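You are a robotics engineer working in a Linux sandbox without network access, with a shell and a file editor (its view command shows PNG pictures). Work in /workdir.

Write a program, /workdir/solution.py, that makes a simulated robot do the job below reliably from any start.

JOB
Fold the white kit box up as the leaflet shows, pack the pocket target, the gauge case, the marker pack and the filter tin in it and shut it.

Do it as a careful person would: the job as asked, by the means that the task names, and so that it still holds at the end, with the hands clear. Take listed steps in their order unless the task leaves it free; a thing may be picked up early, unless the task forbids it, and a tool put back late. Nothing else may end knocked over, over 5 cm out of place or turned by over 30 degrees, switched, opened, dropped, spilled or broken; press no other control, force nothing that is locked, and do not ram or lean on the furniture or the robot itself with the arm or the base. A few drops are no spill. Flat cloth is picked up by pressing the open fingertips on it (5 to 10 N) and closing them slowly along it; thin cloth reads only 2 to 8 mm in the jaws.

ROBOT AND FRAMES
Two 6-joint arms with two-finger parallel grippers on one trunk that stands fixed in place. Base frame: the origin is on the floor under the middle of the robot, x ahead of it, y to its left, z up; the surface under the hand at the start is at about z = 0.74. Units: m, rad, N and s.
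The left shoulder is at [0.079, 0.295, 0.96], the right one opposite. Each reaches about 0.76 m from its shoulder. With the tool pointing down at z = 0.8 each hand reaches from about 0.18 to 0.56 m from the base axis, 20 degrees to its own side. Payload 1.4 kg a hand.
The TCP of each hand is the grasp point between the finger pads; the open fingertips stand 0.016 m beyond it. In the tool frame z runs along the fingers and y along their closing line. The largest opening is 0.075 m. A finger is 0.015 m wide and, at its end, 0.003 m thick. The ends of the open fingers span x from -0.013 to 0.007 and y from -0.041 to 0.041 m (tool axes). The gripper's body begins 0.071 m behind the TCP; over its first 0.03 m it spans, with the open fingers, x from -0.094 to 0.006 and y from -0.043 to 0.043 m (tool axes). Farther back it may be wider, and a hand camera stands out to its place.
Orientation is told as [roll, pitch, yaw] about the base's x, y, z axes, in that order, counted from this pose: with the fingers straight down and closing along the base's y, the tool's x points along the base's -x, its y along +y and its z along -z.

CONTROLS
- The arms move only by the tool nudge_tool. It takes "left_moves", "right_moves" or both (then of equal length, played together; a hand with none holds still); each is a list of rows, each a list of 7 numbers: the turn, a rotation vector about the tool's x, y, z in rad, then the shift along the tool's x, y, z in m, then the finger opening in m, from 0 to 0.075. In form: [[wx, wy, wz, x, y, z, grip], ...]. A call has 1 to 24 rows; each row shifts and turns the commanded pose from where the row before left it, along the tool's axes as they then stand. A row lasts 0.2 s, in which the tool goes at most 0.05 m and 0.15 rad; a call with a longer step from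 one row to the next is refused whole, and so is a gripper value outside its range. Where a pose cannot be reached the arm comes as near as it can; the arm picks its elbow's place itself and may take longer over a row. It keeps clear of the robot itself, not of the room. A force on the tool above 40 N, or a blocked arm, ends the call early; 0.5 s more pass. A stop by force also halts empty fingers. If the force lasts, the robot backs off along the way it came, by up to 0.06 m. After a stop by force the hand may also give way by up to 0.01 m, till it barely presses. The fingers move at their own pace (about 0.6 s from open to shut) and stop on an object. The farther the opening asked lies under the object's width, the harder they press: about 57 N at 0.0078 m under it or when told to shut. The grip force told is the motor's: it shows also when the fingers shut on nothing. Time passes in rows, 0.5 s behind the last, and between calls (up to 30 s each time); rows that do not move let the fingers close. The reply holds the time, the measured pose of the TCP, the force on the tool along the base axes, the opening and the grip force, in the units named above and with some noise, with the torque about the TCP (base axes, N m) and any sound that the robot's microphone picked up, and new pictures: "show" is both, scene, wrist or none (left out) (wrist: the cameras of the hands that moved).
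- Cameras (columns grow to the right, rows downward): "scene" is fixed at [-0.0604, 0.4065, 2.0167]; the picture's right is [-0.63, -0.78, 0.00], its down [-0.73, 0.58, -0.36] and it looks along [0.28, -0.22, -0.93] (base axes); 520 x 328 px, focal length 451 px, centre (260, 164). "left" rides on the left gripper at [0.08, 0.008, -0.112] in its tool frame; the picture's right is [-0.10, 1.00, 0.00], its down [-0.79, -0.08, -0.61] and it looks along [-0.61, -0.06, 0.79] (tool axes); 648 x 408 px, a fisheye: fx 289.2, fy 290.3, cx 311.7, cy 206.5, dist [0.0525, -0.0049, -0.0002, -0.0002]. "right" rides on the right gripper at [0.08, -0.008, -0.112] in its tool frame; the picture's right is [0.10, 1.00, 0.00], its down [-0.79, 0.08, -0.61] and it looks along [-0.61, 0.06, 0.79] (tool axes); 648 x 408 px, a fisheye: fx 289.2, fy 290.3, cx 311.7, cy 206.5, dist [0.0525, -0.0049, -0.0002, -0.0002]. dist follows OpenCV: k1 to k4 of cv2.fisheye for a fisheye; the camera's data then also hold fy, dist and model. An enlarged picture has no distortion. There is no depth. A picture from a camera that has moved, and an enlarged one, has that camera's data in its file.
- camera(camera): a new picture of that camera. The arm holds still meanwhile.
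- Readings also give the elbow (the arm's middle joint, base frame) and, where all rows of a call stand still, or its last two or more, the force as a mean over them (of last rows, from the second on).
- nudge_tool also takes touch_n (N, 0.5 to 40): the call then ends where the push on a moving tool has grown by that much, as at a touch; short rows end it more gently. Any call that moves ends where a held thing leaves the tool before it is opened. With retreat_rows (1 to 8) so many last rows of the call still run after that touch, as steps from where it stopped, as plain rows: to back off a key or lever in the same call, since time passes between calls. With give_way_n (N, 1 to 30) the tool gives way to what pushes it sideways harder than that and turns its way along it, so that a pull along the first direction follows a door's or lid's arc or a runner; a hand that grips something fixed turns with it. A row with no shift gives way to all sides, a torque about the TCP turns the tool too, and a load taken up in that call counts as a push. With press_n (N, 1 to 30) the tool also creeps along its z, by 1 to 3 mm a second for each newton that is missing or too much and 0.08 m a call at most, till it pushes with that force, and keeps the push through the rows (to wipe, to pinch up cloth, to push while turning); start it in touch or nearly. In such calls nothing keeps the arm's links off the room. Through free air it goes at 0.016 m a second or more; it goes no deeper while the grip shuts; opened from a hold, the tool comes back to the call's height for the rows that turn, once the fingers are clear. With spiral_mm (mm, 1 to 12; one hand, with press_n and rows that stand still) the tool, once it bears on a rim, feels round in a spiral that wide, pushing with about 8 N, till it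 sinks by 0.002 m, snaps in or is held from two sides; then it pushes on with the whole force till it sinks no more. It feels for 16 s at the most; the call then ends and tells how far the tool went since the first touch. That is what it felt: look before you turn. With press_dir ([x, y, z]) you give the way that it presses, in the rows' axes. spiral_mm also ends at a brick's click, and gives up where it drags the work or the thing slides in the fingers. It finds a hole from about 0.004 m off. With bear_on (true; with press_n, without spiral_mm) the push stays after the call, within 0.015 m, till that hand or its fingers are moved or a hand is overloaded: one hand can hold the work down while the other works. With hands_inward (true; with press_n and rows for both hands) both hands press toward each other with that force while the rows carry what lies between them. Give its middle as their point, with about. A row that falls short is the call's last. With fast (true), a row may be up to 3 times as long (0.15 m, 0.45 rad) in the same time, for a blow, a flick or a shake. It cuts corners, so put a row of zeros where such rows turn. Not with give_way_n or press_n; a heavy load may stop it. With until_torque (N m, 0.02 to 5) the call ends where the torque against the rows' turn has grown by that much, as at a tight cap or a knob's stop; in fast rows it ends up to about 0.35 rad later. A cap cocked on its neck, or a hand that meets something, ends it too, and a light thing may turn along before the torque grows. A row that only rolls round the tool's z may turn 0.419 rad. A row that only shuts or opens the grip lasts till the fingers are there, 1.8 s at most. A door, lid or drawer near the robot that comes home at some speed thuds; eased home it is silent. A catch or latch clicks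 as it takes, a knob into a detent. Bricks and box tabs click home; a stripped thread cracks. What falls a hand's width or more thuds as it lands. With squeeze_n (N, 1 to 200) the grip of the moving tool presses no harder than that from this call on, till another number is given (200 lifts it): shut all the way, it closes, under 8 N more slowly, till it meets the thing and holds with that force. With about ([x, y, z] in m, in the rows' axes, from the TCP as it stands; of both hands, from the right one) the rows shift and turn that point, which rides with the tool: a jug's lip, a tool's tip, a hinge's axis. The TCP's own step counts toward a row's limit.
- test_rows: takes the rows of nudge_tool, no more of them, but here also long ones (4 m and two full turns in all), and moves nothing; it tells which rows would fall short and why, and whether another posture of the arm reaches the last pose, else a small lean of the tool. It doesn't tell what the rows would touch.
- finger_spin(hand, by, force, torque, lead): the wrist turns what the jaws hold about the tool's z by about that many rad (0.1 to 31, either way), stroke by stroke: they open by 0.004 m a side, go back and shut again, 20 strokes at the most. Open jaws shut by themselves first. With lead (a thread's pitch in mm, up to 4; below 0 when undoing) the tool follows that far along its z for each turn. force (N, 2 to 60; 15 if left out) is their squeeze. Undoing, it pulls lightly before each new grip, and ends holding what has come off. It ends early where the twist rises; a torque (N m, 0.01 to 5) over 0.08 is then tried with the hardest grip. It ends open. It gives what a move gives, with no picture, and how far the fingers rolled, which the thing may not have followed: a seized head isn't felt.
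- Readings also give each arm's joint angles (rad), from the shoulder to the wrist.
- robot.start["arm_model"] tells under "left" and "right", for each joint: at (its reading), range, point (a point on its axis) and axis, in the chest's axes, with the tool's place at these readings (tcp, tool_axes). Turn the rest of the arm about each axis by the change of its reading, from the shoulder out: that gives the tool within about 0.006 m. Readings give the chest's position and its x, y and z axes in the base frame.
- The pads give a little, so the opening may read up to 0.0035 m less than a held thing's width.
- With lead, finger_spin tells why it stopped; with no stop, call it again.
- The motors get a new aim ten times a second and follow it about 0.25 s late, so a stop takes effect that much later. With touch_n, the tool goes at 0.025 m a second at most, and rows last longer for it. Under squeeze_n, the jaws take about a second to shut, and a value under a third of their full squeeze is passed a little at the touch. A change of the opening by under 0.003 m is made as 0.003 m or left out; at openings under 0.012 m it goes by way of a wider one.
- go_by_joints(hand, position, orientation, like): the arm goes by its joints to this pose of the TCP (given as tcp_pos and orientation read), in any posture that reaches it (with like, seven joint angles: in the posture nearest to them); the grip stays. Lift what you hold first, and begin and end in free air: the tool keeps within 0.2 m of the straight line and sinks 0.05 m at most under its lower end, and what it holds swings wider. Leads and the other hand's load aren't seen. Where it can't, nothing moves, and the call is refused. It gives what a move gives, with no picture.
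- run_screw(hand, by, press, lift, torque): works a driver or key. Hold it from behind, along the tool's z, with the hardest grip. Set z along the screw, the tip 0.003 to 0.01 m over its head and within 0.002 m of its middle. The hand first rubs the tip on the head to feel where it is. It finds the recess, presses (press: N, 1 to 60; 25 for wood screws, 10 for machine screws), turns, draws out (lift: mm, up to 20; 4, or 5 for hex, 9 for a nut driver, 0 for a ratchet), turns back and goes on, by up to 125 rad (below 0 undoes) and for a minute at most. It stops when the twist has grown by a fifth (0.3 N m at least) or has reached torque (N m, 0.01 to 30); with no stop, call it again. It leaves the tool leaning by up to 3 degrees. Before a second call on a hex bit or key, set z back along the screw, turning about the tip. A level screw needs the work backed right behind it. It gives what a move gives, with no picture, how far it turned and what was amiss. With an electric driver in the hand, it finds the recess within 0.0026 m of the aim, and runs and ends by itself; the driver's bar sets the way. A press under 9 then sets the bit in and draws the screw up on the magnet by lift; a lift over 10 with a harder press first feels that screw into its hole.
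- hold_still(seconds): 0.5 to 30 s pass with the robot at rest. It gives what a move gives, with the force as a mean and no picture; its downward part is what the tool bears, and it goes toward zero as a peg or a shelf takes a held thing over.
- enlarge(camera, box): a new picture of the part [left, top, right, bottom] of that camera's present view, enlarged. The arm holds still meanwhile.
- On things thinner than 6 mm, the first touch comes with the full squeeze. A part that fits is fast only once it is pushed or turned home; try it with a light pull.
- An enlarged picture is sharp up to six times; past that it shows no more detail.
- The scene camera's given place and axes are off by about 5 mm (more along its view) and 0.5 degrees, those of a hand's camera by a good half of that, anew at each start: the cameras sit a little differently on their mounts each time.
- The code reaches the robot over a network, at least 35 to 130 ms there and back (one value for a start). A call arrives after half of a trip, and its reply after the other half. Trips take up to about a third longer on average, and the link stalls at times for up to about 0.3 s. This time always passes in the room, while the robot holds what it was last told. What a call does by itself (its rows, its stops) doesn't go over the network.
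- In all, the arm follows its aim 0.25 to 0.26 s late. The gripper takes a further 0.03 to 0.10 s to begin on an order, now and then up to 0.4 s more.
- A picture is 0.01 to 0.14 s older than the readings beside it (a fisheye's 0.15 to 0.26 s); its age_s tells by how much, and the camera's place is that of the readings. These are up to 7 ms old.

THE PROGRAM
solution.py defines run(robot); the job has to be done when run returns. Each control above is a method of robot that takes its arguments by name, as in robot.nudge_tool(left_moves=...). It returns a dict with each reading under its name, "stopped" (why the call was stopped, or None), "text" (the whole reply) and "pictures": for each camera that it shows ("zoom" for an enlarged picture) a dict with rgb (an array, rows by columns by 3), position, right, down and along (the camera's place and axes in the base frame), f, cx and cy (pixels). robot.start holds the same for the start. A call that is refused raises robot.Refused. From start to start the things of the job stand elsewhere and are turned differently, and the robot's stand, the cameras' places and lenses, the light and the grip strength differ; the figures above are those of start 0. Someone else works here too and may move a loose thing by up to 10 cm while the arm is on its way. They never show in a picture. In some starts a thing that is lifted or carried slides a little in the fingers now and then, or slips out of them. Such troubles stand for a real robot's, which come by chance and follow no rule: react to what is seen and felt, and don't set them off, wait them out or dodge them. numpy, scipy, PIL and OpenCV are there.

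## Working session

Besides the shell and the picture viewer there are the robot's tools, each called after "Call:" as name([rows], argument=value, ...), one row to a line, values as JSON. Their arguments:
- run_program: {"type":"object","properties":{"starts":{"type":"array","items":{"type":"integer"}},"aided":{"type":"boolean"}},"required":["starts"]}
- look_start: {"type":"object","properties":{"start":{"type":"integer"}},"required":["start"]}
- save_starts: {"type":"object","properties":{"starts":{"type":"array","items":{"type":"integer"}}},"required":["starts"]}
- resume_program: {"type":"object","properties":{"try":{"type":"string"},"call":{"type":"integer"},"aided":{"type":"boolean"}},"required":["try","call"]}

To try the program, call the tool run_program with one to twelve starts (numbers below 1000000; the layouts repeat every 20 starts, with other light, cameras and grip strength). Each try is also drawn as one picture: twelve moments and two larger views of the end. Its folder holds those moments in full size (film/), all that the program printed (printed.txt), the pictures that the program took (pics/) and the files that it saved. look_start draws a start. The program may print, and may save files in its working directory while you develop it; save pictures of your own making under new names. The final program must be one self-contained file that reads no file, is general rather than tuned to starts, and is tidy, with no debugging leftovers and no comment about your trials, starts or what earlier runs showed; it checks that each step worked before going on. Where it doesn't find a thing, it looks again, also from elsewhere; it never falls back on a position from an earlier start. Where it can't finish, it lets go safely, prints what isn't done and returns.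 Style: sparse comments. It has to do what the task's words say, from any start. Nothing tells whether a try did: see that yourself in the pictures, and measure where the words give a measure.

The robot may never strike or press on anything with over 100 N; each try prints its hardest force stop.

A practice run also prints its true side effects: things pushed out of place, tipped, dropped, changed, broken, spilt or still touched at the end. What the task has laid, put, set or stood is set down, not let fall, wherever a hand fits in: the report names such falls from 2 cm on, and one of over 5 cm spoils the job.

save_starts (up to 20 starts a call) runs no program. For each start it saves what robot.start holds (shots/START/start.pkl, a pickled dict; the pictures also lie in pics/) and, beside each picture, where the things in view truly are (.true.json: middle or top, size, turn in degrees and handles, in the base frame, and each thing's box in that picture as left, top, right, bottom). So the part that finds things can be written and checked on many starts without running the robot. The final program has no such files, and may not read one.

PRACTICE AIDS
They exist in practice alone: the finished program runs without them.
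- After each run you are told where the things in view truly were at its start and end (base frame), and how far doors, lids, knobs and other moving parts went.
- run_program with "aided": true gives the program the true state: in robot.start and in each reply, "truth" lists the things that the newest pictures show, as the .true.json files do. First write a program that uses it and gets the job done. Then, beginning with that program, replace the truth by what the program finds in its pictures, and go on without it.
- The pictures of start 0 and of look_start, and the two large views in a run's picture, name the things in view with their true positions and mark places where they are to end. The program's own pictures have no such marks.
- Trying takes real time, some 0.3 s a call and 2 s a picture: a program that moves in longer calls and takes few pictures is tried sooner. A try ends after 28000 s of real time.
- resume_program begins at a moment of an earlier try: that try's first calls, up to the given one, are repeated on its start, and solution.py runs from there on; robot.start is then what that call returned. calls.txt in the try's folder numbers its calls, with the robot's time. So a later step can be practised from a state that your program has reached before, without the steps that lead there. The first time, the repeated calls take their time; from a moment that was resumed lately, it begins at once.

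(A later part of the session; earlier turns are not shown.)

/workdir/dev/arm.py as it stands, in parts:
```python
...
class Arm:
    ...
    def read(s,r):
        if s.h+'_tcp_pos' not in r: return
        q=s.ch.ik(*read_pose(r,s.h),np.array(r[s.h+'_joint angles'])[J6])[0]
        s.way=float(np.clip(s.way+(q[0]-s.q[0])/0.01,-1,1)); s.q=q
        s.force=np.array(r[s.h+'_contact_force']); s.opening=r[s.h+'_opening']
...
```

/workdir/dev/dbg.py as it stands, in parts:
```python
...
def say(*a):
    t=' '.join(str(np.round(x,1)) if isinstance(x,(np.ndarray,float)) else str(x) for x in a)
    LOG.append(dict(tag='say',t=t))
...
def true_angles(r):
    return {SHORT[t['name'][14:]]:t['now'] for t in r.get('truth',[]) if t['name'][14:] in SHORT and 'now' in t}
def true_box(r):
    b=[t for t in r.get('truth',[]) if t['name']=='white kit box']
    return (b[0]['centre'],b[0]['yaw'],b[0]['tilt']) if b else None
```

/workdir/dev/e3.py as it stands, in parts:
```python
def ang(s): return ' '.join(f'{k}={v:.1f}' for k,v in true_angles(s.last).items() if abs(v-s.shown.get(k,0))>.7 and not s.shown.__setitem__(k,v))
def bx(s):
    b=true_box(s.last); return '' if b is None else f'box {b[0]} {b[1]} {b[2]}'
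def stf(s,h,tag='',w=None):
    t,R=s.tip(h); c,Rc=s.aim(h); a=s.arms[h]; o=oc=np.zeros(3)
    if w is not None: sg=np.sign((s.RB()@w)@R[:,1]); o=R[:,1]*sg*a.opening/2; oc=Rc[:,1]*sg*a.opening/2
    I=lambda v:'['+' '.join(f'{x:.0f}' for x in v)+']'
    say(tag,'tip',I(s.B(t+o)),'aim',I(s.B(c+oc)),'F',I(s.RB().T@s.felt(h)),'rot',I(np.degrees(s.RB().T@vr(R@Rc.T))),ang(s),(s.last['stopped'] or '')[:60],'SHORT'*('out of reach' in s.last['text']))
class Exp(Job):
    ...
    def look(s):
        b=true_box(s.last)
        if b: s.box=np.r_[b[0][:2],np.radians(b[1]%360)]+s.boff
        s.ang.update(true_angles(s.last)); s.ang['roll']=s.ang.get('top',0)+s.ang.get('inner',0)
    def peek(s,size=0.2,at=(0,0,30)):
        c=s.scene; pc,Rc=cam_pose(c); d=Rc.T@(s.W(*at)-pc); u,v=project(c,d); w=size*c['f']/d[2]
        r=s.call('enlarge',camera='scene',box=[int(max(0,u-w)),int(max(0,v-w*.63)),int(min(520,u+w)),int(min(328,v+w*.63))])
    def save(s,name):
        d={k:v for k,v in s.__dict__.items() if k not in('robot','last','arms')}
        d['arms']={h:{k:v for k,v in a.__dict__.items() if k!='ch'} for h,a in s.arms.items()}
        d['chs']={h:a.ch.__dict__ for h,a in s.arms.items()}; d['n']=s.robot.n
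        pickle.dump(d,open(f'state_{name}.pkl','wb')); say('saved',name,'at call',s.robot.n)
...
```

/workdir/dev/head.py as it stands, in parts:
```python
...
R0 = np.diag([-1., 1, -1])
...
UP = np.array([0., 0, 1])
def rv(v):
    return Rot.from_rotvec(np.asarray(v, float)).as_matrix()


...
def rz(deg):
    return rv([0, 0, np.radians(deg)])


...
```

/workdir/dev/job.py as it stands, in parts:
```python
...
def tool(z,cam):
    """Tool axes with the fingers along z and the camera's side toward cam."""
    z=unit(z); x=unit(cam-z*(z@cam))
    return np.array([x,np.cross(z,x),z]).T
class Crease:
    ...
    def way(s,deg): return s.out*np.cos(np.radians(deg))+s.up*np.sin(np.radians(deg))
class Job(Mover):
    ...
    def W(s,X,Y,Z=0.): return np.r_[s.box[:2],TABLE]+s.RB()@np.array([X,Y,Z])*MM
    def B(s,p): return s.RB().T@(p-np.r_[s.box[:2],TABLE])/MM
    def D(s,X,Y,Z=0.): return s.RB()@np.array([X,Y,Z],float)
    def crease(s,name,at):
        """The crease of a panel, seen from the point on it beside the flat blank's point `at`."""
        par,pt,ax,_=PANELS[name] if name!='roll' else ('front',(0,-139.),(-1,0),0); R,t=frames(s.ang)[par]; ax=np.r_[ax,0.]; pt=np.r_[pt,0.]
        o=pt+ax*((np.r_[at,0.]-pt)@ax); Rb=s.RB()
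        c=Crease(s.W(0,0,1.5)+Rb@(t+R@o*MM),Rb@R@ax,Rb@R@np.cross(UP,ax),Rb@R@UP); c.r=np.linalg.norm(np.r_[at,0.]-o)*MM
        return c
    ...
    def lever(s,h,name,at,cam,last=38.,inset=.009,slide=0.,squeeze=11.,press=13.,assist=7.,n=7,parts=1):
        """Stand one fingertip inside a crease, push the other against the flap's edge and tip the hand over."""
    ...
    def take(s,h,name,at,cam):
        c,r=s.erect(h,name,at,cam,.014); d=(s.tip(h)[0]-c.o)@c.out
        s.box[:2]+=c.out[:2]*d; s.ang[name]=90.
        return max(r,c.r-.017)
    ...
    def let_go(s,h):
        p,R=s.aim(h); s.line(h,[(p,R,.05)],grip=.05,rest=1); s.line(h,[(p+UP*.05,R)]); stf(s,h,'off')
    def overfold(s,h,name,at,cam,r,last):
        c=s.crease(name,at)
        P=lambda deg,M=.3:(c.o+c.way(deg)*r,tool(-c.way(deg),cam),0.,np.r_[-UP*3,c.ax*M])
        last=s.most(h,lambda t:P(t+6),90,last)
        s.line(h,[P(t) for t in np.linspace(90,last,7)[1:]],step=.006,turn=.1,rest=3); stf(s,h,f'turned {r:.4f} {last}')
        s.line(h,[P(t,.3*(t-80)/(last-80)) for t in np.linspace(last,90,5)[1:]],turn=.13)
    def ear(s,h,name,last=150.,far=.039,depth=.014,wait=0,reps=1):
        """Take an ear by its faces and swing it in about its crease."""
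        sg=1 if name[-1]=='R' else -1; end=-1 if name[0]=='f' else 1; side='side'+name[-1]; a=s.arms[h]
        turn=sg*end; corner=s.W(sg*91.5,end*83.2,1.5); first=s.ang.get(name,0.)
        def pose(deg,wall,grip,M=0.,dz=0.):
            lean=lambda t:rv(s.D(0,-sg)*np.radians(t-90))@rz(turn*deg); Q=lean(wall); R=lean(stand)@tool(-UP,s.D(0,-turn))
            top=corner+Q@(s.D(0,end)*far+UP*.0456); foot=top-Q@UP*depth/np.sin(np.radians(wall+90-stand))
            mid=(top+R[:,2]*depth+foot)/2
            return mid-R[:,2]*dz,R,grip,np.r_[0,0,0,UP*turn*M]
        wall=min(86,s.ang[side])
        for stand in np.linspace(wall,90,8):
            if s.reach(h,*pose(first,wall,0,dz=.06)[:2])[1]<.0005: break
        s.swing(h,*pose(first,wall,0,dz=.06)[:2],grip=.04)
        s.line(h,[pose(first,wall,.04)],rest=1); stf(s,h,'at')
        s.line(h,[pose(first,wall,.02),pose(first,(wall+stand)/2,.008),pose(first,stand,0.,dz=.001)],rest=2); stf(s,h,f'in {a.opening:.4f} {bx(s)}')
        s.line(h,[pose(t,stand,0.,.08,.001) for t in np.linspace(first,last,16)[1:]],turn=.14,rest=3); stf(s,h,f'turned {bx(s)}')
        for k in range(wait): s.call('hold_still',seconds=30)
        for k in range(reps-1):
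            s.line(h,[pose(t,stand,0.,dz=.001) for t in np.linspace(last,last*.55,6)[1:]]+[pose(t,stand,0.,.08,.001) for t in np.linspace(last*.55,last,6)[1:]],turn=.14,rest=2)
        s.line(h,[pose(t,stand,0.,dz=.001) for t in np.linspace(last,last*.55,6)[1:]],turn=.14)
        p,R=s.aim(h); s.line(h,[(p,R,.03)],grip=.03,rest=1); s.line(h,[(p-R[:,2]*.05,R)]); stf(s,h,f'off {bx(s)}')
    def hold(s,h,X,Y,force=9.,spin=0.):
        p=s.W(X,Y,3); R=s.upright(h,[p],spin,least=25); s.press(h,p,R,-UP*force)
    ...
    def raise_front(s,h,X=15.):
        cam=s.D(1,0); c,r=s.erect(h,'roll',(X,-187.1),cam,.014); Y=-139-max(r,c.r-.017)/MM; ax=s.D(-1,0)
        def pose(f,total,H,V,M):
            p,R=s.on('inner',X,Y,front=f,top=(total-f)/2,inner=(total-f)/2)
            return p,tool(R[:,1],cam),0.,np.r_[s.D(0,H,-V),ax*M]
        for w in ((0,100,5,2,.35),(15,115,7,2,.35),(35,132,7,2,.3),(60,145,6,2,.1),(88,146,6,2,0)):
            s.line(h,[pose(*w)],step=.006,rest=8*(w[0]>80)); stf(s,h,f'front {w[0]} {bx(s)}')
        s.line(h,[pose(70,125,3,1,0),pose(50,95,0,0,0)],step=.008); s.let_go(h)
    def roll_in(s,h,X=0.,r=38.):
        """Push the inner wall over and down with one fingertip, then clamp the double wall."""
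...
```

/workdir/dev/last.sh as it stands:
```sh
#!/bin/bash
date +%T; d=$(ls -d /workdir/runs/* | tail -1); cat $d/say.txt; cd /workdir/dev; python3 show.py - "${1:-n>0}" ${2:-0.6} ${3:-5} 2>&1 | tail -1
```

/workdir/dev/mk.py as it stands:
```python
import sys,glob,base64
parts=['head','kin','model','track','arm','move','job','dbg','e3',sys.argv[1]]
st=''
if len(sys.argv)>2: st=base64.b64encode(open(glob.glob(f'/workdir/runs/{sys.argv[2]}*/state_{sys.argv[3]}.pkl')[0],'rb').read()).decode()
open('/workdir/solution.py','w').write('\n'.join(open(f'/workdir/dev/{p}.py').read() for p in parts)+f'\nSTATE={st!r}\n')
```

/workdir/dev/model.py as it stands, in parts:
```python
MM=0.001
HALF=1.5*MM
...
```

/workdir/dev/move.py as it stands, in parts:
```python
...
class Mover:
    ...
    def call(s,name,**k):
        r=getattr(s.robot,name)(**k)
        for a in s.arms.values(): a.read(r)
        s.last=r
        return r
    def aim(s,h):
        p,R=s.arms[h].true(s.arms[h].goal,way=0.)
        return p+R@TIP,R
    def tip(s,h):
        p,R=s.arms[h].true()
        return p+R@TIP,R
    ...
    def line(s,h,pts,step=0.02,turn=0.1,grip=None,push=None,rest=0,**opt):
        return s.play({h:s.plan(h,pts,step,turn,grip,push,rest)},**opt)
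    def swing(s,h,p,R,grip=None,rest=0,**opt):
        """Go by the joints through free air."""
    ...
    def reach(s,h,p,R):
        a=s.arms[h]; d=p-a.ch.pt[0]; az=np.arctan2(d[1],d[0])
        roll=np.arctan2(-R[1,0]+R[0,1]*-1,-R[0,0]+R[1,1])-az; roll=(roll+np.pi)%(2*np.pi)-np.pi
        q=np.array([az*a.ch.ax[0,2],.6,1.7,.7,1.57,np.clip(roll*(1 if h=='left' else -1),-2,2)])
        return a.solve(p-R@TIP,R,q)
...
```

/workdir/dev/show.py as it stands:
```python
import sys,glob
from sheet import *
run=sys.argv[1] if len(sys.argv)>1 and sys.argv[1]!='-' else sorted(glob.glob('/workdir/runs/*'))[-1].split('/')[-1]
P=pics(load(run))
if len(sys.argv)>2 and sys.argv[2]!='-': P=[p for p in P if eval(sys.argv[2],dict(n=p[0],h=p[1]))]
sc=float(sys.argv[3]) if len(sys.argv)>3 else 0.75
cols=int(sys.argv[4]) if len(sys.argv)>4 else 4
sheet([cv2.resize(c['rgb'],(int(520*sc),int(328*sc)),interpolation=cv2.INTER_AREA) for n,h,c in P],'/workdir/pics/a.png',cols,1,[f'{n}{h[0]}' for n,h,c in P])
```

```bash
cd /workdir/dev; python3 - <<'E'
s=open('job.py').read()
old=s[s.index("    def ear(s,h"):s.index("    def hold(s,h")]
new='''    def ear(s,h,name,last=150.,far=.039,depth=.014,wait=0):
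        """Take an ear by its faces and swing it in about its crease."""
        sg=1 if name[-1]=='R' else -1; end=-1 if name[0]=='f' else 1; side='side'+name[-1]; a=s.arms[h]
        turn=sg*end; corner=s.W(sg*91.5,end*83.2,1.5); first=s.ang.get(name,0.)
        def pose(deg,wall,grip,M=0.,dz=0.):
            lean=lambda t,d:rv(s.D(0,-sg)*np.radians(t-90))@rz(turn*d); Q=lean(wall,deg); R=lean(stand,max(deg,least))@tool(-UP,s.D(0,-turn))
            top=corner+Q@(s.D(0,end)*far+UP*.0456); foot=top-Q@UP*depth/np.sin(np.radians(wall+90-stand))
            mid=(top+R[:,2]*depth+foot)/2
            return mid-R[:,2]*dz,R,grip,np.r_[0,0,0,UP*turn*M]
        wall=s.ang[side]
        for stand,least in [(u,v) for v in (first,-15,0,15,30) for u in np.linspace(min(wall,90),90,4)]:
            if s.reach(h,*pose(first,wall,0,dz=.06)[:2])[1]<.0005 and s.reach(h,*pose(first,wall,0)[:2])[1]<.0005: break
        s.swing(h,*pose(first,wall,0,dz=.06)[:2],grip=.045)
        s.line(h,[pose(first,wall,.045)],rest=1); stf(s,h,f'at {least}')
        mid=max(first,least)
        s.line(h,[pose(first,wall,.025),pose((first+mid)/2,(wall+stand)/2,.01),pose(mid,stand,0.,dz=.001)],rest=2,loose=True); stf(s,h,f'in {a.opening:.4f} {bx(s)}')
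        s.line(h,[pose(t,stand,0.,.08,.001) for t in np.linspace(mid,last,16)[1:]],turn=.14,rest=3); stf(s,h,f'turned {bx(s)}')
        if wait: s.call('hold_still',seconds=wait)
        s.line(h,[pose(t,stand,0.,dz=.001) for t in np.linspace(last,last*.55,6)[1:]],turn=.14)
        p,R=s.aim(h); s.line(h,[(p,R,.03)],grip=.03,rest=1); s.line(h,[(p-R[:,2]*.05,R)]); stf(s,h,f'off {bx(s)}')
'''
open('job.py','w').write(s.replace(old,new))
E
cat > y9.py <<'E'
def main(s):
    h='left'; s.call('camera',camera='scene'); s.look(); say(s.ang,bx(s))
    s.hold('right',0,316)
    for name in ('fearL','fearR','bearR','bearL'):
        s.ear('left',name); s.look()
    s.save('ears')
    s.swing(h,np.r_[.25,.62,.95],R0); s.peek(); s.call('camera',camera='scene'); s.look()
    for k in range(3):
        if s.ang['roll']>16: break
        s.lever(h,'roll',(15,-187.1),s.D(1,0),last=48); s.look(); say(s.ang['roll'],ang(s),bx(s))
    s.save('roll')
    s.raise_front(h); s.look(); say(s.ang); s.save('front')
    s.roll_in(h); s.save('clamp'); s.let_go(h); s.look(); say(s.ang)
    s.swing(h,np.r_[.25,.62,.95],R0); s.peek()
E
python3 mk.py y9 062 sides
```

```text
(no output)
```

Call:
resume_program(try="062_start13", call=118, aided=true)

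```text
start 13: the program ran to its end; ended at 311 s after 21 calls; force stops 0; side effects: kit box flap is still touched; picture: runs/063_start13/film.png
truly, at the start (base frame, m): white kit box middle [0.402, 0.173, 0.741], turned 176.0 degrees; pocket target middle [0.343, -0.234, 0.752], turned -90.0 degrees; white kit box inside top [0.402, 0.171, 0.743], turned 176.0 degrees; gauge case middle [0.343, -0.31, 0.754], turned -90.0 degrees; marker pack middle [0.447, -0.234, 0.753], turned -90.0 degrees; filter tin middle [0.447, -0.31, 0.753], turned -90.0 degrees; kit goods tray middle [0.395, -0.272, 0.746], turned -90.0 degrees; white kit box lid flap middle [0.377, -0.144, 0.741], turned to 0.0 degrees (shut 90.0, open 0.0); white kit box right back ear middle [0.278, 0.072, 0.741], turned to 0.0 degrees (shut 90.0, open 0.0); white kit box right lid wing middle [0.28, -0.038, 0.741], turned to 0.0 degrees (shut 90.0, open 0.0); white kit box right side middle [0.287, 0.182, 0.741], turned to 0.0 degrees (shut 90.0, open 0.0); white kit box back wall middle [0.393, 0.062, 0.741], turned to -0.0 degrees (shut 90.0, open 0.0); white kit box lid middle [0.385, -0.043, 0.741], turned to 0.0 degrees (shut 90.0, open 0.0); white kit box left lid wing middle [0.49, -0.054, 0.741], turned to 0.0 degrees (shut 90.0, open 0.0); white kit box right front ear middle [0.296, 0.294, 0.741], turned to -0.0 degrees (shut 90.0, open 0.0); white kit box left back ear middle [0.509, 0.054, 0.741], turned to 0.0 degrees (shut 90.0, open 0.0)
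truly, at the end (base frame, m): white kit box middle [0.349, 0.323, 0.742], turned -179.0 degrees; pocket target middle [0.343, -0.234, 0.752], turned -90.0 degrees; white kit box inside top [0.349, 0.321, 0.743], turned -179.0 degrees; gauge case middle [0.343, -0.31, 0.754], turned -90.0 degrees; marker pack middle [0.447, -0.234, 0.753], turned -90.0 degrees; filter tin middle [0.447, -0.31, 0.753], turned -90.0 degrees; white kit box lid flap middle [0.352, 0.006, 0.741], turned to -0.1 degrees (shut 90.0, open 0.0); white kit box right back ear middle [0.239, 0.219, 0.765], turned to -44.5 degrees (shut 90.0, open 0.0); white kit box lid middle [0.351, 0.107, 0.741], turned to -0.0 degrees (shut 90.0, open 0.0); white kit box right side middle [0.256, 0.322, 0.766], turned to 88.0 degrees (shut 90.0, open 0.0); white kit box right lid wing middle [0.246, 0.102, 0.742], turned to 0.4 degrees (shut 90.0, open 0.0); white kit box back wall middle [0.35, 0.212, 0.742], turned to 0.0 degrees (shut 90.0, open 0.0); white kit box left lid wing middle [0.457, 0.105, 0.742], turned to 0.4 degrees (shut 90.0, open 0.0); white kit box right front ear middle [0.284, 0.411, 0.767], turned to 78.8 degrees (shut 90.0, open 0.0); white kit box left back ear middle [0.46, 0.221, 0.765], turned to -43.0 degrees (shut 90.0, open 0.0); white kit box left side middle [0.44, 0.324, 0.766], turned to 89.8 degrees (shut 90.0, open 0.0)
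truly, parts that move: white kit box lid flap turns from 90 (shut) to 0 (open) degrees: 0 at the start, -0.1 to 1.9 on the way, -0.1 at the end; white kit box right back ear turns from 90 (shut) to 0 (open) degrees: 0 at the start, -78.8 to 0 on the way, -44.5 at the end; white kit box right lid wing turns from 90 (shut) to 0 (open) degrees: 0 at the start, 0 to 0.4 on the way, 0.4 at the end; white kit box right side turns from 90 (shut) to 0 (open) degrees: 0 at the start, 0 to 163.5 on the way, 88 at the end; white kit box back wall turns from 90 (shut) to 0 (open) degrees: -0 at the start, -0 to 0.1 on the way, 0 at the end; white kit box lid turns from 90 (shut) to 0 (open) degrees: 0 at the start, -0.9 to 0 on the way, -0 at the end; white kit box left lid wing turns from 90 (shut) to 0 (open) degrees: 0 at the start, 0 to 0.4 on the way, 0.4 at the end; white kit box right front ear turns from 90 (shut) to 0 (open) degrees: -0 at the start, -78.8 to 150.3 on the way, 78.8 at the end
```

```bash
cd /workdir/dev; ./last.sh "n>0" 1 3
```

```text
03:20:46
{'sideL': 97.2, 'fearL': -44.1, 'bearL': -44.2, 'front': 0.2, 'back': 0.1, 'top': -1.0, 'inner': 7.0, 'sideR': 97.6, 'fearR': -44.5, 'bearR': -44.6, 'wingR': 0.2, 'flap': 0.0, 'roll': 6.0} box [0.361, 0.321, 0.741] 178.0 0
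at 0 tip [-114 -111 35] aim [-114 -111 36] F [-0 -0 -1] rot [-0 -1 -0]   
in 0.0023 box [0.363, 0.32, 0.745] 178.0 2 tip [-95 -116 35] aim [-91 -122 34] F [0 -1 -4] rot [-1 0 -1] flap=1.8 fearL=-1.4 front=2.2 lid=-0.9 sideL=90.2  
turned box [0.348, 0.323, 0.745] -179.0 2 tip [-60 -58 40] aim [-72 -49 34] F [-2 2 -4] rot [-1 -2 -0] flap=-0.1 fearL=146.3 front=1.0 lid=-0.0 top=0.2 bearL=-43.0  
off box [0.348, 0.323, 0.742] -179.0 0 tip [-50 -91 83] aim [-53 -88 84] F [-0 1 0] rot [-1 -1 -0] fearL=76.9  
at -44.0 tip [114 -113 36] aim [113 -111 36] F [-0 0 0] rot [-1 -0 -0]   
in 0.0021 box [0.348, 0.323, 0.743] -179.0 1 tip [118 -112 34] aim [119 -111 34] F [-0 0 -1] rot [-0 -0 0] fearR=-43.8 sideR=91.7  
turned box [0.349, 0.323, 0.745] -179.0 2 tip [71 -48 33] aim [72 -49 34] F [0 -0 1] rot [1 0 -0] flap=1.9 fearR=150.3 sideR=88.8 lid=-0.9  
off box [0.349, 0.323, 0.742] -179.0 0 tip [54 -85 85] aim [53 -88 84] F [-0 -0 -1] rot [0 -1 0] flap=-0.1 fearR=78.8 lid=-0.0 sideR=88.0  
=1); stf(s,h,f'at {least}')
    ~~~~~~^^^^^^^^^^^^^^^^^^^^^^^^^^^^^^^^^^
  File "solution.py", line 354, in line
    return s.play({h:s.plan(h,pts,step,turn,grip,push,rest)},**opt)
           ~~~~~~^^^^^^^^^^^^^^^^^^^^^^^^^^^^^^^^^^^^^^^^^^^^^^^^^^
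  File "solution.py", line 339, in play
    else: raise Fault(why)
          ^^^^^^^^^^^^^^^^
<run_path>.Fault: left hand out of reach, approached as far as the arm can: row 1 (row 1: the arm would meet the robot's body; short by 0.007 m and 0.0 rad)
```

```bash
cd /workdir/dev; sed -i "s/for name in ('fearL','fearR','bearR','bearL'):/for name in ('fearL','fearR'):/" y9.py; python3 mk.py y9 062 sides
```

```text
(no output)
```

Call:
resume_program(try="062_start13", call=118, aided=true)

```text
start 13: the program ran to its end; ended at 374 s after 65 calls; force stops 0; side effects: none; picture: runs/064_start13/film.png
truly, at the start (base frame, m): white kit box middle [0.402, 0.173, 0.741], turned 176.0 degrees; pocket target middle [0.343, -0.234, 0.752], turned -90.0 degrees; white kit box inside top [0.402, 0.171, 0.743], turned 176.0 degrees; gauge case middle [0.343, -0.31, 0.754], turned -90.0 degrees; marker pack middle [0.447, -0.234, 0.753], turned -90.0 degrees; filter tin middle [0.447, -0.31, 0.753], turned -90.0 degrees; kit goods tray middle [0.395, -0.272, 0.746], turned -90.0 degrees; white kit box lid flap middle [0.377, -0.144, 0.741], turned to 0.0 degrees (shut 90.0, open 0.0); white kit box right back ear middle [0.278, 0.072, 0.741], turned to 0.0 degrees (shut 90.0, open 0.0); white kit box right lid wing middle [0.28, -0.038, 0.741], turned to 0.0 degrees (shut 90.0, open 0.0); white kit box right side middle [0.287, 0.182, 0.741], turned to 0.0 degrees (shut 90.0, open 0.0); white kit box back wall middle [0.393, 0.062, 0.741], turned to -0.0 degrees (shut 90.0, open 0.0); white kit box lid middle [0.385, -0.043, 0.741], turned to 0.0 degrees (shut 90.0, open 0.0); white kit box left lid wing middle [0.49, -0.054, 0.741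], turned to 0.0 degrees (shut 90.0, open 0.0); white kit box right front ear middle [0.296, 0.294, 0.741], turned to -0.0 degrees (shut 90.0, open 0.0); white kit box left back ear middle [0.509, 0.054, 0.741], turned to 0.0 degrees (shut 90.0, open 0.0)
truly, at the end (base frame, m): white kit box middle [0.348, 0.419, 0.741], turned 179.0 degrees; pocket target middle [0.343, -0.234, 0.752], turned -90.0 degrees; white kit box inside top [0.348, 0.417, 0.743], turned 179.0 degrees; gauge case middle [0.343, -0.31, 0.754], turned -90.0 degrees; marker pack middle [0.447, -0.234, 0.753], turned -90.0 degrees; filter tin middle [0.447, -0.31, 0.753], turned -90.0 degrees; white kit box lid flap middle [0.344, 0.102, 0.742], turned to 1.0 degrees (shut 90.0, open 0.0); white kit box lid middle [0.345, 0.203, 0.742], turned to -0.1 degrees (shut 90.0, open 0.0); white kit box inner wall middle [0.349, 0.515, 0.796], turned to 75.6 degrees (shut 90.0, open 0.0); white kit box wall top middle [0.35, 0.536, 0.783], turned to 28.6 degrees (shut 90.0, open 0.0); white kit box right lid wing middle [0.24, 0.201, 0.742], turned to 0.4 degrees (shut 90.0, open 0.0); white kit box left lid wing middle [0.451, 0.198, 0.742], turned to 0.2 degrees (shut 90.0, open 0.0); white kit box right front ear middle [0.286, 0.505, 0.766], turned to 86.4 degrees (shut 90.0, open 0.0); white kit box front wall middle [0.349, 0.521, 0.761], turned to 51.8 degrees (shut 90.0, open 0.0); white kit box left front ear middle [0.412, 0.503, 0.766], turned to 86.4 degrees (shut 90.0, open 0.0); white kit box right side middle [0.256, 0.42, 0.766], turned to 88.8 degrees (shut 90.0, open 0.0)
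truly, parts that move: white kit box lid flap turns from 90 (shut) to 0 (open) degrees: 0 at the start, -0.1 to 8 on the way, 1 at the end; white kit box right back ear turns from 90 (shut) to 0 (open) degrees: 0 at the start, -44.6 to 0 on the way, -44.5 at the end; white kit box right lid wing turns from 90 (shut) to 0 (open) degrees: 0 at the start, 0 to 0.4 on the way, 0.4 at the end; white kit box right side turns from 90 (shut) to 0 (open) degrees: 0 at the start, 0 to 97.6 on the way, 88.8 at the end; white kit box back wall turns from 90 (shut) to 0 (open) degrees: -0 at the start, -0 to 0.1 on the way, 0.1 at the end; white kit box lid turns from 90 (shut) to 0 (open) degrees: 0 at the start, -1 to 2.1 on the way, -0.1 at the end; white kit box left lid wing turns from 90 (shut) to 0 (open) degrees: 0 at the start, 0 to 0.2 on the way, 0.2 at the end; white kit box right front ear turns from 90 (shut) to 0 (open) degrees: -0 at the start, -44.5 to 150.5 on the way, 86.4 at the end
```

```bash
cd /workdir/dev; ./last.sh "n>0" 1 3 | tail -n +10
```

```text
off box [0.361, 0.321, 0.742] 178.0 0 tip [54 -85 85] aim [53 -88 84] F [-0 -1 -1] rot [0 -1 -0] flap=-0.0 fearR=78.8 lid=-0.2 front=1.1  
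saved ears at call 137
lever roll 6.1 open 57.5 56.8 44.2 53.5 grip 8.3 5.3 [-1.7 10.8 11.1] inner=34.7 top=12.6 front=0.3 fearL=71.5
26.9 inner=26.1 top=0.8 fearL=69.5 box [0.361, 0.321, 0.742] 178.0 0
saved roll at call 148
at 68.0 tip [16 -169 17] aim [15 -169 18] F [-0 -0 1] rot [0 -0 -0]   
   loose 4 6
in 0.0094 0.2 tip [9 -175 22] aim [15 -169 14] F [1 0 -3] rot [-2 2 1] inner=28.2  
up 0.0070 tip [8 -157 37] aim [15 -139 36] F [0 2 -2] rot [-4 1 0] inner=55.7 top=8.8  
front 0 box [0.362, 0.32, 0.741] 178.0 0 tip [9 -132 40] aim [15 -133 39] F [1 3 -3] rot [-1 1 0] inner=89.3 top=10.6  
front 15 box [0.361, 0.32, 0.742] 178.0 0 tip [10 -120 45] aim [15 -122 50] F [1 6 1] rot [0 2 -0] inner=96.4 front=9.2  
front 35 box [0.361, 0.32, 0.747] 178.0 4 tip [11 -107 57] aim [15 -105 60] F [2 8 1] rot [-1 1 -1] inner=104.1 front=14.9 fearL=70.4 sideL=87.1  
front 60 box [0.36, 0.32, 0.742] 178.0 0 tip [12 -82 64] aim [15 -82 69] F [2 6 -2] rot [-0 1 -1] inner=84.4 top=8.1 front=54.3 fearR=83.7 fearL=83.2 sideR=84.6 sideL=83.9  
front 88 box [0.36, 0.32, 0.741] 178.0 0 tip [12 -57 72] aim [15 -58 74] F [1 5 -3] rot [-0 1 -1] inner=61.6 top=4.2 front=82.5 fearR=88.5 fearL=88.4  
off tip [17 -116 124] aim [15 -117 127] F [-0 1 3] rot [-0 -0 -0] inner=54.2 top=1.4 front=40.9 fearR=80.3 fearL=79.5  
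{'sideL': 90.8, 'fearL': 79.5, 'bearL': -44.1, 'front': 40.9, 'back': 0.1, 'top': 1.4, 'inner': 54.2, 'sideR': 84.6, 'fearR': 80.3, 'bearR': -44.5, 'wingR': 0.4, 'flap': -0.1, 'roll': 55.6, 'lid': -0.0, 'wingL': 0.1}
saved front at call 161
resync left [ 0.6 -0.6  2.4] [-1.4 -0.6 -1.1]
at tip [-0 -161 67] aim [0 -161 68] F [0 0 -1] rot [0 -0 -0]   
roll (48.9, 63.6) tip [0 -110 79] aim [-0 -111 80] F [0 1 -1] rot [1 -0 -0] inner=59.5 front=51.8 fearL=82.3 fearR=82.8  
roll (70, 67.6) tip [0 -80 77] aim [0 -79 81] F [0 2 -2] rot [0 -0 0] inner=69.1 top=3.6 front=70.5 fearL=86.2 fearR=86.5  
roll (86, 77.6) tip [-1 -58 61] aim [0 -54 71] F [0 1 -3] rot [-1 0 -0] top=6.3 inner=85.0 front=85.6 fearL=88.9 fearR=88.9  
roll (88, 90) tip [-1 -61 48] aim [0 -50 61] F [-0 -0 -4] rot [-3 0 -0] top=9.1 inner=104.8 front=84.0  
roll (88, 110) tip [-0 -64 35] aim [0 -50 48] F [-0 -1 -5] rot [-3 0 -0] top=10.3 front=89.2 inner=125.8 sideL=86.4 sideR=86.4  
roll (88, 130) tip [-1 -65 27] aim [0 -55 36] F [-0 -3 -6] rot [-2 0 -0] top=13.0 inner=131.0 front=90.4 fearL=89.9 fearR=89.9  
roll (88, 145) tip [-1 -66 25] aim [0 -59 27] F [-0 -5 -7] rot [-1 0 0] top=16.3  
saved down at call 171
clamp 0.0302 1.8 False box [0.36, 0.32, 0.741] 178.0 0 tip [1 -75 18] aim [0 -83 26] F [0 -1 -3] rot [2 -0 0] top=14.5 sideR=87.3 sideL=87.3  
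   loose 3 4
clamp 0.0221 1.1 False box [0.36, 0.32, 0.741] 178.0 0 tip [1 -79 16] aim [0 -83 25] F [0 -1 -1] rot [1 -0 0] inner=125.8 top=32.6 sideR=88.0 sideL=88.0  
   loose 3 4
clamp 0.0122 7.0 False box [0.36, 0.32, 0.742] 178.0 0 tip [1 -83 16] aim [0 -83 24] F [-0 0 -1] rot [0 -0 0] inner=123.1 top=50.1  
clamp 0.0083 54.1 False box [0.36, 0.319, 0.743] 178.0 1 tip [1 -84 15] aim [0 -83 23] F [-0 0 -0] rot [0 0 0] top=56.4  
clamp 0.0083 53.9 False box [0.36, 0.319, 0.743] 178.0 1 tip [2 -84 14] aim [0 -83 23] F [-0 0 -9] rot [0 -0 0] inner=122.0 top=57.2  
saved clamp at call 178
off tip [3 -78 68] aim [0 -83 73] F [-0 -1 3] rot [1 -1 -0] front=87.8 inner=110.6 flap=7.9 top=39.8 lid=1.9  
{'sideL': 88.5, 'fearL': 89.4, 'bearL': -44.1, 'front': 87.8, 'back': 0.1, 'top': 39.8, 'inner': 110.6, 'sideR': 88.5, 'fearR': 89.4, 'bearR': -44.5, 'wingR': 0.4, 'flap': 7.9, 'roll': 150.39999999999998, 'lid': 1.9, 'wingL': 0.1}
resync left [ 0.2 -1.1  1.6] [-2.9 -6.3 -2.9]
```

```bash
cd /workdir/dev; cat > y9.py <<'E'
def main(s):
    h='left'; s.swing('right',np.r_[.3,-.3,.95],R0); s.swing(h,np.r_[.25,.62,.95],R0); s.call('camera',camera='scene'); s.look(); say(s.ang,bx(s))
    for k in range(4):
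        if s.ang['roll']>16: break
        s.lever(h,'roll',(15,-187.1),s.D(1,0),last=40,inset=.015,parts=4); s.look(); say(s.ang['roll'],ang(s),bx(s))
    s.save('roll')
    g=('roll',(15,-187.1),s.D(1,0))
    r=s.take(h,*g); s.overfold(h,*g,r,130); s.let_go(h); s.look(); say(s.ang)
    s.swing(h,np.r_[.25,.62,.95],R0); s.peek()
E
python3 mk.py y9 026 cal; ls ../runs | grep 026
```

```text
026_start13
```

Call:
resume_program(try="026_start13", call=16, aided=true)

```text
start 13: the program ran to its end; ended at 133 s after 57 calls; force stops 0; side effects: none; picture: runs/065_start13/film.png
truly, at the start (base frame, m): white kit box middle [0.402, 0.173, 0.741], turned 176.0 degrees; pocket target middle [0.343, -0.234, 0.752], turned -90.0 degrees; white kit box inside top [0.402, 0.171, 0.743], turned 176.0 degrees; gauge case middle [0.343, -0.31, 0.754], turned -90.0 degrees; marker pack middle [0.447, -0.234, 0.753], turned -90.0 degrees; filter tin middle [0.447, -0.31, 0.753], turned -90.0 degrees; kit goods tray middle [0.395, -0.272, 0.746], turned -90.0 degrees; white kit box lid flap middle [0.377, -0.144, 0.741], turned to 0.0 degrees (shut 90.0, open 0.0); white kit box right back ear middle [0.278, 0.072, 0.741], turned to 0.0 degrees (shut 90.0, open 0.0); white kit box right lid wing middle [0.28, -0.038, 0.741], turned to 0.0 degrees (shut 90.0, open 0.0); white kit box right side middle [0.287, 0.182, 0.741], turned to 0.0 degrees (shut 90.0, open 0.0); white kit box back wall middle [0.393, 0.062, 0.741], turned to -0.0 degrees (shut 90.0, open 0.0); white kit box lid middle [0.385, -0.043, 0.741], turned to 0.0 degrees (shut 90.0, open 0.0); white kit box left lid wing middle [0.49, -0.054, 0.741], turned to 0.0 degrees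 (shut 90.0, open 0.0); white kit box right front ear middle [0.296, 0.294, 0.741], turned to -0.0 degrees (shut 90.0, open 0.0); white kit box left back ear middle [0.509, 0.054, 0.741], turned to 0.0 degrees (shut 90.0, open 0.0)
truly, at the end (base frame, m): white kit box middle [0.402, 0.159, 0.742], turned 175.0 degrees; pocket target middle [0.343, -0.234, 0.752], turned -90.0 degrees; white kit box inside top [0.402, 0.158, 0.743], turned 175.0 degrees; gauge case middle [0.343, -0.31, 0.754], turned -90.0 degrees; marker pack middle [0.447, -0.234, 0.753], turned -90.0 degrees; filter tin middle [0.447, -0.31, 0.753], turned -90.0 degrees; kit goods tray middle [0.395, -0.272, 0.746], turned -90.0 degrees; white kit box lid flap middle [0.376, -0.157, 0.741], turned to 0.0 degrees (shut 90.0, open 0.0); white kit box right lid wing middle [0.279, -0.051, 0.742], turned to 0.0 degrees (shut 90.0, open 0.0); white kit box lid middle [0.384, -0.056, 0.741], turned to 0.0 degrees (shut 90.0, open 0.0); white kit box left lid wing middle [0.489, -0.068, 0.742], turned to 0.0 degrees (shut 90.0, open 0.0); white kit box inner wall middle [0.415, 0.324, 0.742], turned to -0.4 degrees (shut 90.0, open 0.0); white kit box right front ear middle [0.296, 0.281, 0.742], turned to 0.3 degrees (shut 90.0, open 0.0); white kit box right back ear middle [0.278, 0.059, 0.742], turned to 0.0 degrees (shut 90.0, open 0.0); white kit box back wall middle [0.393, 0.049, 0.741], turned to 0.0 degrees (shut 90.0, open 0.0); white kit box wall top middle [0.413, 0.297, 0.742], turned to 0.4 degrees (shut 90.0, open 0.0)
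truly, parts that move: white kit box lid flap turns from 90 (shut) to 0 (open) degrees: 0 at the start, 0 to 0 on the way, 0 at the end; white kit box right back ear turns from 90 (shut) to 0 (open) degrees: 0 at the start, 0 to 0 on the way, 0 at the end; white kit box right lid wing turns from 90 (shut) to 0 (open) degrees: 0 at the start, 0 to 0 on the way, 0 at the end; white kit box right side turns from 90 (shut) to 0 (open) degrees: 0 at the start, 0 to 0.1 on the way, 0.1 at the end; white kit box back wall turns from 90 (shut) to 0 (open) degrees: -0 at the start, -0.1 to -0 on the way, 0 at the end; white kit box lid turns from 90 (shut) to 0 (open) degrees: 0 at the start, 0 to 0 on the way, 0 at the end; white kit box left lid wing turns from 90 (shut) to 0 (open) degrees: 0 at the start, 0 to 0 on the way, 0 at the end; white kit box right front ear turns from 90 (shut) to 0 (open) degrees: -0 at the start, -0 to 0.4 on the way, 0.3 at the end
```

```bash
cd /workdir/dev; ./last.sh "n>0" 1 3 | tail -n +2
```

```text
{'flap': 0.0, 'wingR': 0.0, 'lid': 0.0, 'wingL': 0.0, 'inner': 0.0, 'fearR': -0.0, 'top': -0.0, 'bearR': 0.0, 'back': -0.0, 'roll': 0.0} box [0.402, 0.173, 0.741] 176.0 0
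lever roll 0.0 open 61.4 63.2 60.8 62.8 grip 11.7 9.8 [ 1.2  6.3 12.3] inner=5.3 top=5.7
lever roll 0.0 open 61.4 63.2 41.9 62.0 grip 11.7 0.1 [1.7 2.7 9.3] top=0.4 inner=-0.3
lever roll 0.0 open 61.4 63.2 27.3 60.7 grip 11.7 0.0 [ 0.7  0.5 12. ] 
lever roll 0.0 open 61.4 63.2 10.4 59.9 grip 11.7 0.1 [1.1 0.3 7.4] 
0.2  box [0.402, 0.171, 0.742] 176.0 0
lever roll 0.2 open 63.2 63.2 62.7 62.8 grip 8.7 6.4 [ 2.7  5.9 13.7] inner=5.2 top=5.8
lever roll 0.2 open 63.2 63.2 58.0 61.9 grip 8.7 6.4 [ 1.   5.3 12.2] inner=10.6 top=11.4
lever roll 0.2 open 63.2 63.2 47.6 60.7 grip 8.7 0.1 [0.1 5.  7.9] top=0.8 inner=-0.8
lever roll 0.2 open 63.2 63.2 32.8 59.9 grip 8.7 0.1 [-2.3  4.4 11.9] 
0.1  box [0.402, 0.168, 0.742] 176.0 0
lever roll 0.1 open 62.1 63.2 59.0 62.8 grip 8.3 7.3 [1.3 5.6 8.9] inner=4.7 top=5.9
lever roll 0.1 open 62.1 63.2 55.9 62.0 grip 8.3 6.6 [-1.3  5.  12.3] inner=9.3 top=10.8
lever roll 0.1 open 62.1 63.2 34.3 60.7 grip 8.3 0.1 [-1.5  0.8  7.4] top=1.0 inner=-0.9
lever roll 0.1 open 62.1 63.2 18.7 59.9 grip 8.3 0.0 [-1.9  2.4  9.4] 
0.1  box [0.402, 0.163, 0.742] 175.0 0
lever roll 0.1 open 61.4 63.2 61.1 62.8 grip 10.5 8.3 [ 2.9  5.9 12. ] inner=4.9 top=6.2
lever roll 0.1 open 61.4 63.2 45.0 62.0 grip 10.5 0.0 [ 1.1  4.6 10.6] top=1.3 inner=-0.3
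lever roll 0.1 open 61.4 63.2 27.6 60.7 grip 10.5 0.1 [0.8 2.7 7. ] 
lever roll 0.1 open 61.4 63.2 13.8 59.9 grip 10.5 0.0 [-2.2  1.6 10. ] 
0.2 top=0.5 box [0.402, 0.161, 0.742] 175.0 0
saved roll at call 63
at 65.0 tip [15 -189 10] aim [15 -188 9] F [-0 -0 0] rot [-0 -0 0]   
in 0.0000 41.9 tip [13 -189 4] aim [15 -186 5] F [0 0 -3] rot [-0 1 0]   
up 0.0000 tip [15 -145 30] aim [15 -139 36] F [0 -0 1] rot [-2 0 0]   
turned 0.0311 130.0 tip [17 -119 20] aim [15 -119 25] F [-0 -0 0] rot [0 0 1]   
off tip [15 -137 84] aim [15 -139 83] F [-0 -0 -1] rot [0 -0 -0]   
{'flap': 0.0, 'wingR': 0.0, 'lid': 0.0, 'wingL': 0.0, 'inner': -0.4, 'fearR': 0.3, 'top': 0.4, 'bearR': 0.0, 'back': 0.0, 'roll': 0.0, 'front': -0.0, 'fearL': 0.3, 'sideR': 0.1, 'sideL': 0.0}
```

```bash
cd /workdir/dev; cat > y9.py <<'E'
def pry(s,h,X,Z,taus,V=8):
    a=s.arms[h]; cam=s.D(1,0); R=tool(-UP,cam); w=.0095; d=.0505-Z*MM
    for g,Y in ((.03,-80),(.022,-82),(.014,-83.2),(0.,-83.2)):
        s.line(h,[(s.W(X,Y,Z),R,g)],step=.003,rest=3,loose=True); stf(s,h,f'clamp {a.opening:.4f} {s.last[h+"_grasp_force"]} {"click" in s.last["text"]} {bx(s)}')
    C=s.W(X,-88,50.5)
    for tau in taus:
        t=np.radians(tau); z=s.D(0,-np.sin(t),-np.cos(t)); y=s.D(0,np.cos(t),-np.sin(t)); g=(w+d*np.sin(t))/np.cos(t)
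        s.line(h,[(C+z*d+y*g/2,tool(z,cam),0.,np.r_[-UP*V,s.D(-1,0)*min(.5,tau*.04)])],step=.003,turn=.06,rest=2,loose=True); stf(s,h,f'tilt {tau} {a.opening:.4f} {g:.4f} {s.last[h+"_grasp_force"]} {"click" in s.last["text"]} {bx(s)}')
def main(s):
    h='left'; s.look()
    pry(s,h,0,34,(0,8,16,24,32))
    s.save('pry')
    s.line(h,[(*s.aim(h),.05)],grip=.05,rest=2); s.line(h,[(s.W(0,-83,90),tool(-UP,s.D(1,0)))]); stf(s,h,'off')
    s.swing(h,np.r_[.25,.62,.95],R0); s.peek()
E
python3 mk.py y9 064 down
```

```text
(no output)
```

Call:
resume_program(try="064_start13", call=171, aided=true)

```text
start 13: the program ran to its end; ended at 379 s after 13 calls; force stops 0; side effects: kit box flap is still touched; picture: runs/066_start13/film.png
truly, at the start (base frame, m): white kit box middle [0.402, 0.173, 0.741], turned 176.0 degrees; pocket target middle [0.343, -0.234, 0.752], turned -90.0 degrees; white kit box inside top [0.402, 0.171, 0.743], turned 176.0 degrees; gauge case middle [0.343, -0.31, 0.754], turned -90.0 degrees; marker pack middle [0.447, -0.234, 0.753], turned -90.0 degrees; filter tin middle [0.447, -0.31, 0.753], turned -90.0 degrees; kit goods tray middle [0.395, -0.272, 0.746], turned -90.0 degrees; white kit box lid flap middle [0.377, -0.144, 0.741], turned to 0.0 degrees (shut 90.0, open 0.0); white kit box right back ear middle [0.278, 0.072, 0.741], turned to 0.0 degrees (shut 90.0, open 0.0); white kit box right lid wing middle [0.28, -0.038, 0.741], turned to 0.0 degrees (shut 90.0, open 0.0); white kit box right side middle [0.287, 0.182, 0.741], turned to 0.0 degrees (shut 90.0, open 0.0); white kit box back wall middle [0.393, 0.062, 0.741], turned to -0.0 degrees (shut 90.0, open 0.0); white kit box lid middle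 [0.385, -0.043, 0.741], turned to 0.0 degrees (shut 90.0, open 0.0); white kit box left lid wing middle [0.49, -0.054, 0.741], turned to 0.0 degrees (shut 90.0, open 0.0); white kit box right front ear middle [0.296, 0.294, 0.741], turned to -0.0 degrees (shut 90.0, open 0.0); white kit box left back ear middle [0.509, 0.054, 0.741], turned to 0.0 degrees (shut 90.0, open 0.0)
truly, at the end (base frame, m): white kit box middle [0.36, 0.32, 0.742], turned 178.0 degrees; pocket target middle [0.343, -0.234, 0.752], turned -90.0 degrees; white kit box inside top [0.36, 0.318, 0.743], turned 178.0 degrees; gauge case middle [0.343, -0.31, 0.754], turned -90.0 degrees; marker pack middle [0.447, -0.234, 0.753], turned -90.0 degrees; filter tin middle [0.447, -0.31, 0.753], turned -90.0 degrees; white kit box lid flap middle [0.35, 0.003, 0.741], turned to -0.1 degrees (shut 90.0, open 0.0); white kit box lid middle [0.353, 0.104, 0.741], turned to 0.0 degrees (shut 90.0, open 0.0); white kit box right lid wing middle [0.247, 0.104, 0.742], turned to 0.4 degrees (shut 90.0, open 0.0); white kit box left lid wing middle [0.459, 0.097, 0.742], turned to 0.1 degrees (shut 90.0, open 0.0); white kit box back wall middle [0.357, 0.209, 0.742], turned to -0.0 degrees (shut 90.0, open 0.0); white kit box right back ear middle [0.246, 0.221, 0.765], turned to -44.4 degrees (shut 90.0, open 0.0); white kit box left back ear middle [0.467, 0.214, 0.765], turned to -44.0 degrees (shut 90.0, open 0.0); kit goods tray middle [0.395, -0.272, 0.746], turned -90.0 degrees; white kit box wall top middle [0.364, 0.436, 0.783], turned to 32.1 degrees (shut 90.0, open 0.0); white kit box inner wall middle [0.363, 0.414, 0.794], turned to 76.8 degrees (shut 90.0, open 0.0)
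truly, parts that move: white kit box lid flap turns from 90 (shut) to 0 (open) degrees: 0 at the start, -0.1 to 1.9 on the way, -0.1 at the end; white kit box right back ear turns from 90 (shut) to 0 (open) degrees: 0 at the start, -44.6 to 0 on the way, -44.4 at the end; white kit box right lid wing turns from 90 (shut) to 0 (open) degrees: 0 at the start, 0 to 0.4 on the way, 0.4 at the end; white kit box right side turns from 90 (shut) to 0 (open) degrees: 0 at the start, 0 to 97.6 on the way, 88.9 at the end; white kit box back wall turns from 90 (shut) to 0 (open) degrees: -0 at the start, -0 to 0.1 on the way, -0 at the end; white kit box lid turns from 90 (shut) to 0 (open) degrees: 0 at the start, -1 to 0 on the way, 0 at the end; white kit box left lid wing turns from 90 (shut) to 0 (open) degrees: 0 at the start, 0 to 0.1 on the way, 0.1 at the end; white kit box right front ear turns from 90 (shut) to 0 (open) degrees: -0 at the start, -44.5 to 150.5 on the way, 86.5 at the end
```

```bash
cd /workdir/dev; ./last.sh "n>0" 1 3 | tail -n +2
```

```text
clamp 0.0302 1.8 False box [0.36, 0.32, 0.742] 178.0 0 tip [0 -76 32] aim [0 -80 34] F [0 -1 2] rot [1 0 0] inner=126.1 top=9.7 front=88.4 sideL=87.2 sideR=87.2  
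clamp 0.0216 0.7 False box [0.36, 0.32, 0.741] 178.0 0 tip [0 -80 34] aim [0 -82 34] F [0 -1 -0] rot [1 -0 0] top=16.1 inner=129.7 front=89.7  
clamp 0.0159 15.8 False box [0.36, 0.32, 0.741] 178.0 0 tip [0 -81 34] aim [0 -83 34] F [0 -1 -0] rot [1 -0 0] top=23.4 inner=131.0 front=90.5 sideL=87.9 sideR=88.0  
clamp 0.0109 43.9 False box [0.36, 0.32, 0.742] 178.0 0 tip [0 -82 34] aim [0 -83 34] F [-0 -0 -0] rot [1 -0 1] top=40.2 inner=127.9  
tilt 0 0.0099 0.0095 38.5 False box [0.36, 0.32, 0.741] 178.0 0 tip [-0 -82 33] aim [-0 -83 34] F [0 -0 -8] rot [0 0 1] top=45.6 inner=126.2  
tilt 8 0.0094 0.0119 53.9 False box [0.36, 0.32, 0.741] 178.0 0 tip [-1 -84 33] aim [0 -84 33] F [-0 -1 -5] rot [1 1 1] top=56.5 inner=122.7 sideL=88.7 sideR=88.7  
tilt 16 0.0117 0.0146 54.1 False box [0.36, 0.32, 0.741] 178.0 0 tip [-1 -84 32] aim [0 -86 33] F [-1 -2 -2] rot [2 1 1] top=58.9 inner=120.5  
tilt 24 0.0146 0.0177 54.1 False box [0.36, 0.32, 0.741] 178.0 0 tip [-0 -85 31] aim [0 -87 32] F [-1 -1 0] rot [2 1 1]   
tilt 32 0.0174 0.0215 53.8 False box [0.36, 0.32, 0.741] 178.0 0 tip [0 -85 30] aim [0 -88 31] F [-2 0 1] rot [3 0 1]   
saved pry at call 180
off tip [1 -82 89] aim [0 -83 90] F [-0 -0 1] rot [0 -0 -0] inner=76.8 top=32.1 front=52.0 fearR=86.5 fearL=86.5  
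```

```bash
cd /workdir/dev; cat > y9.py <<'E'
def lev(s,h,name,at,cam,inset,S,V,H,steps,dip=0.):
    c=s.crease(name,at); a=s.arms[h]; first=max(0.,s.ang.get(name,0.))
    edge=lambda t:c.o+c.r*c.way(t)-HALF*c.way(t+90)
    low=-np.degrees(2*HALF/(c.r+inset)); A=c.o-c.out*inset+UP*HALF; e=(edge(first)-A)@c.way(90+low)
    def pose(t,more,V,P=0.,dz=0.,M0=None):
        E=edge(t)-A; L=np.linalg.norm(E)
        phi=np.degrees(np.arctan2(E@UP,E@c.out)-np.arcsin(e/L)); d=np.sqrt(L*L-e*e)
        mid=A+c.way(phi)*(d+max(0,more))/2+UP*dz; F=-UP*V-c.out*P
        M=np.cross(A-mid,F)*min(1,.8-dip+(t-first)/15)+c.ax*.3*min(1,(t-first)/(34 if name=='roll' else 19))
        return mid,tool(-c.way(phi+90),cam),float(np.clip(d+more,0,.075)),np.r_[F,M]
    s.swing(h,*pose(first,0,0,dz=.05)[:2],grip=pose(first,.006,0)[2])
    s.line(h,[pose(first,.006,0,dz=.004)],rest=1,squeeze_n=S)
    s.line(h,[pose(first,.006,2)]*2+[pose(first,.006,V),pose(first,.006,V,H)],rest=1)
    p,R,g,F=pose(first,0,V,H); s.line(h,[(p,R,0.,F)],grip=0,rest=4); out=[]
    def rec():
        t,R=s.tip(h); w=R[:,1]*np.sign(R[:,1]@c.out)*a.opening/2; an=true_angles(s.last); b=true_box(s.last)
        out.append(f"{an.get('top',0):.0f}+{an.get('inner',0):.0f}" if name=='roll' else f"{an.get(name,0):.0f}")
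        out[-1]+=f"|o{a.opening/MM:.1f}|A{(t-w-c.o)@c.out/MM:.1f},{s.B(t-w)[2]:.1f}|E{s.B(t+w)[2]:.1f}|{s.last[h+'_grasp_force']:.0f}"
    rec(); o0=a.opening
    for t in steps:
        s.line(h,[pose(t,-1,V,H)],turn=.13); rec()
        if a.opening<o0-.012: break
    say(name,inset*1e3,S,V,H,dip,*out)
    p,R,g,F=pose(t,0,V/2)
    s.line(h,[(p,R,a.grip,F),(p,R,.075,-UP*2)],rest=1,squeeze_n=200)
    s.line(h,[(p-R[:,2]*.02+UP*.01,R),(p+UP*.05,tool(-UP,cam))],step=.03); s.look(); say('    ',s.ang.get('top'),s.ang.get('inner'),s.ang.get(name),bx(s))
def main(s):
    h='left'; s.swing('right',np.r_[.3,-.3,.95],R0); s.swing(h,np.r_[.25,.62,.95],R0); s.call('camera',camera='scene'); s.look()
    g=('roll',(15,-187.1),s.D(1,0))
    for k in ((.010,11,13,7),(.010,11,25,0),(.010,20,25,0),(.010,20,25,7),(.010,26,28,7),(.014,20,25,7),(.014,26,28,7)):
        lev(s,h,*g,*k,(8,16,22,26))
        if s.ang['roll']>8: break
E
python3 mk.py y9 026 cal
```

```text
(no output)
```

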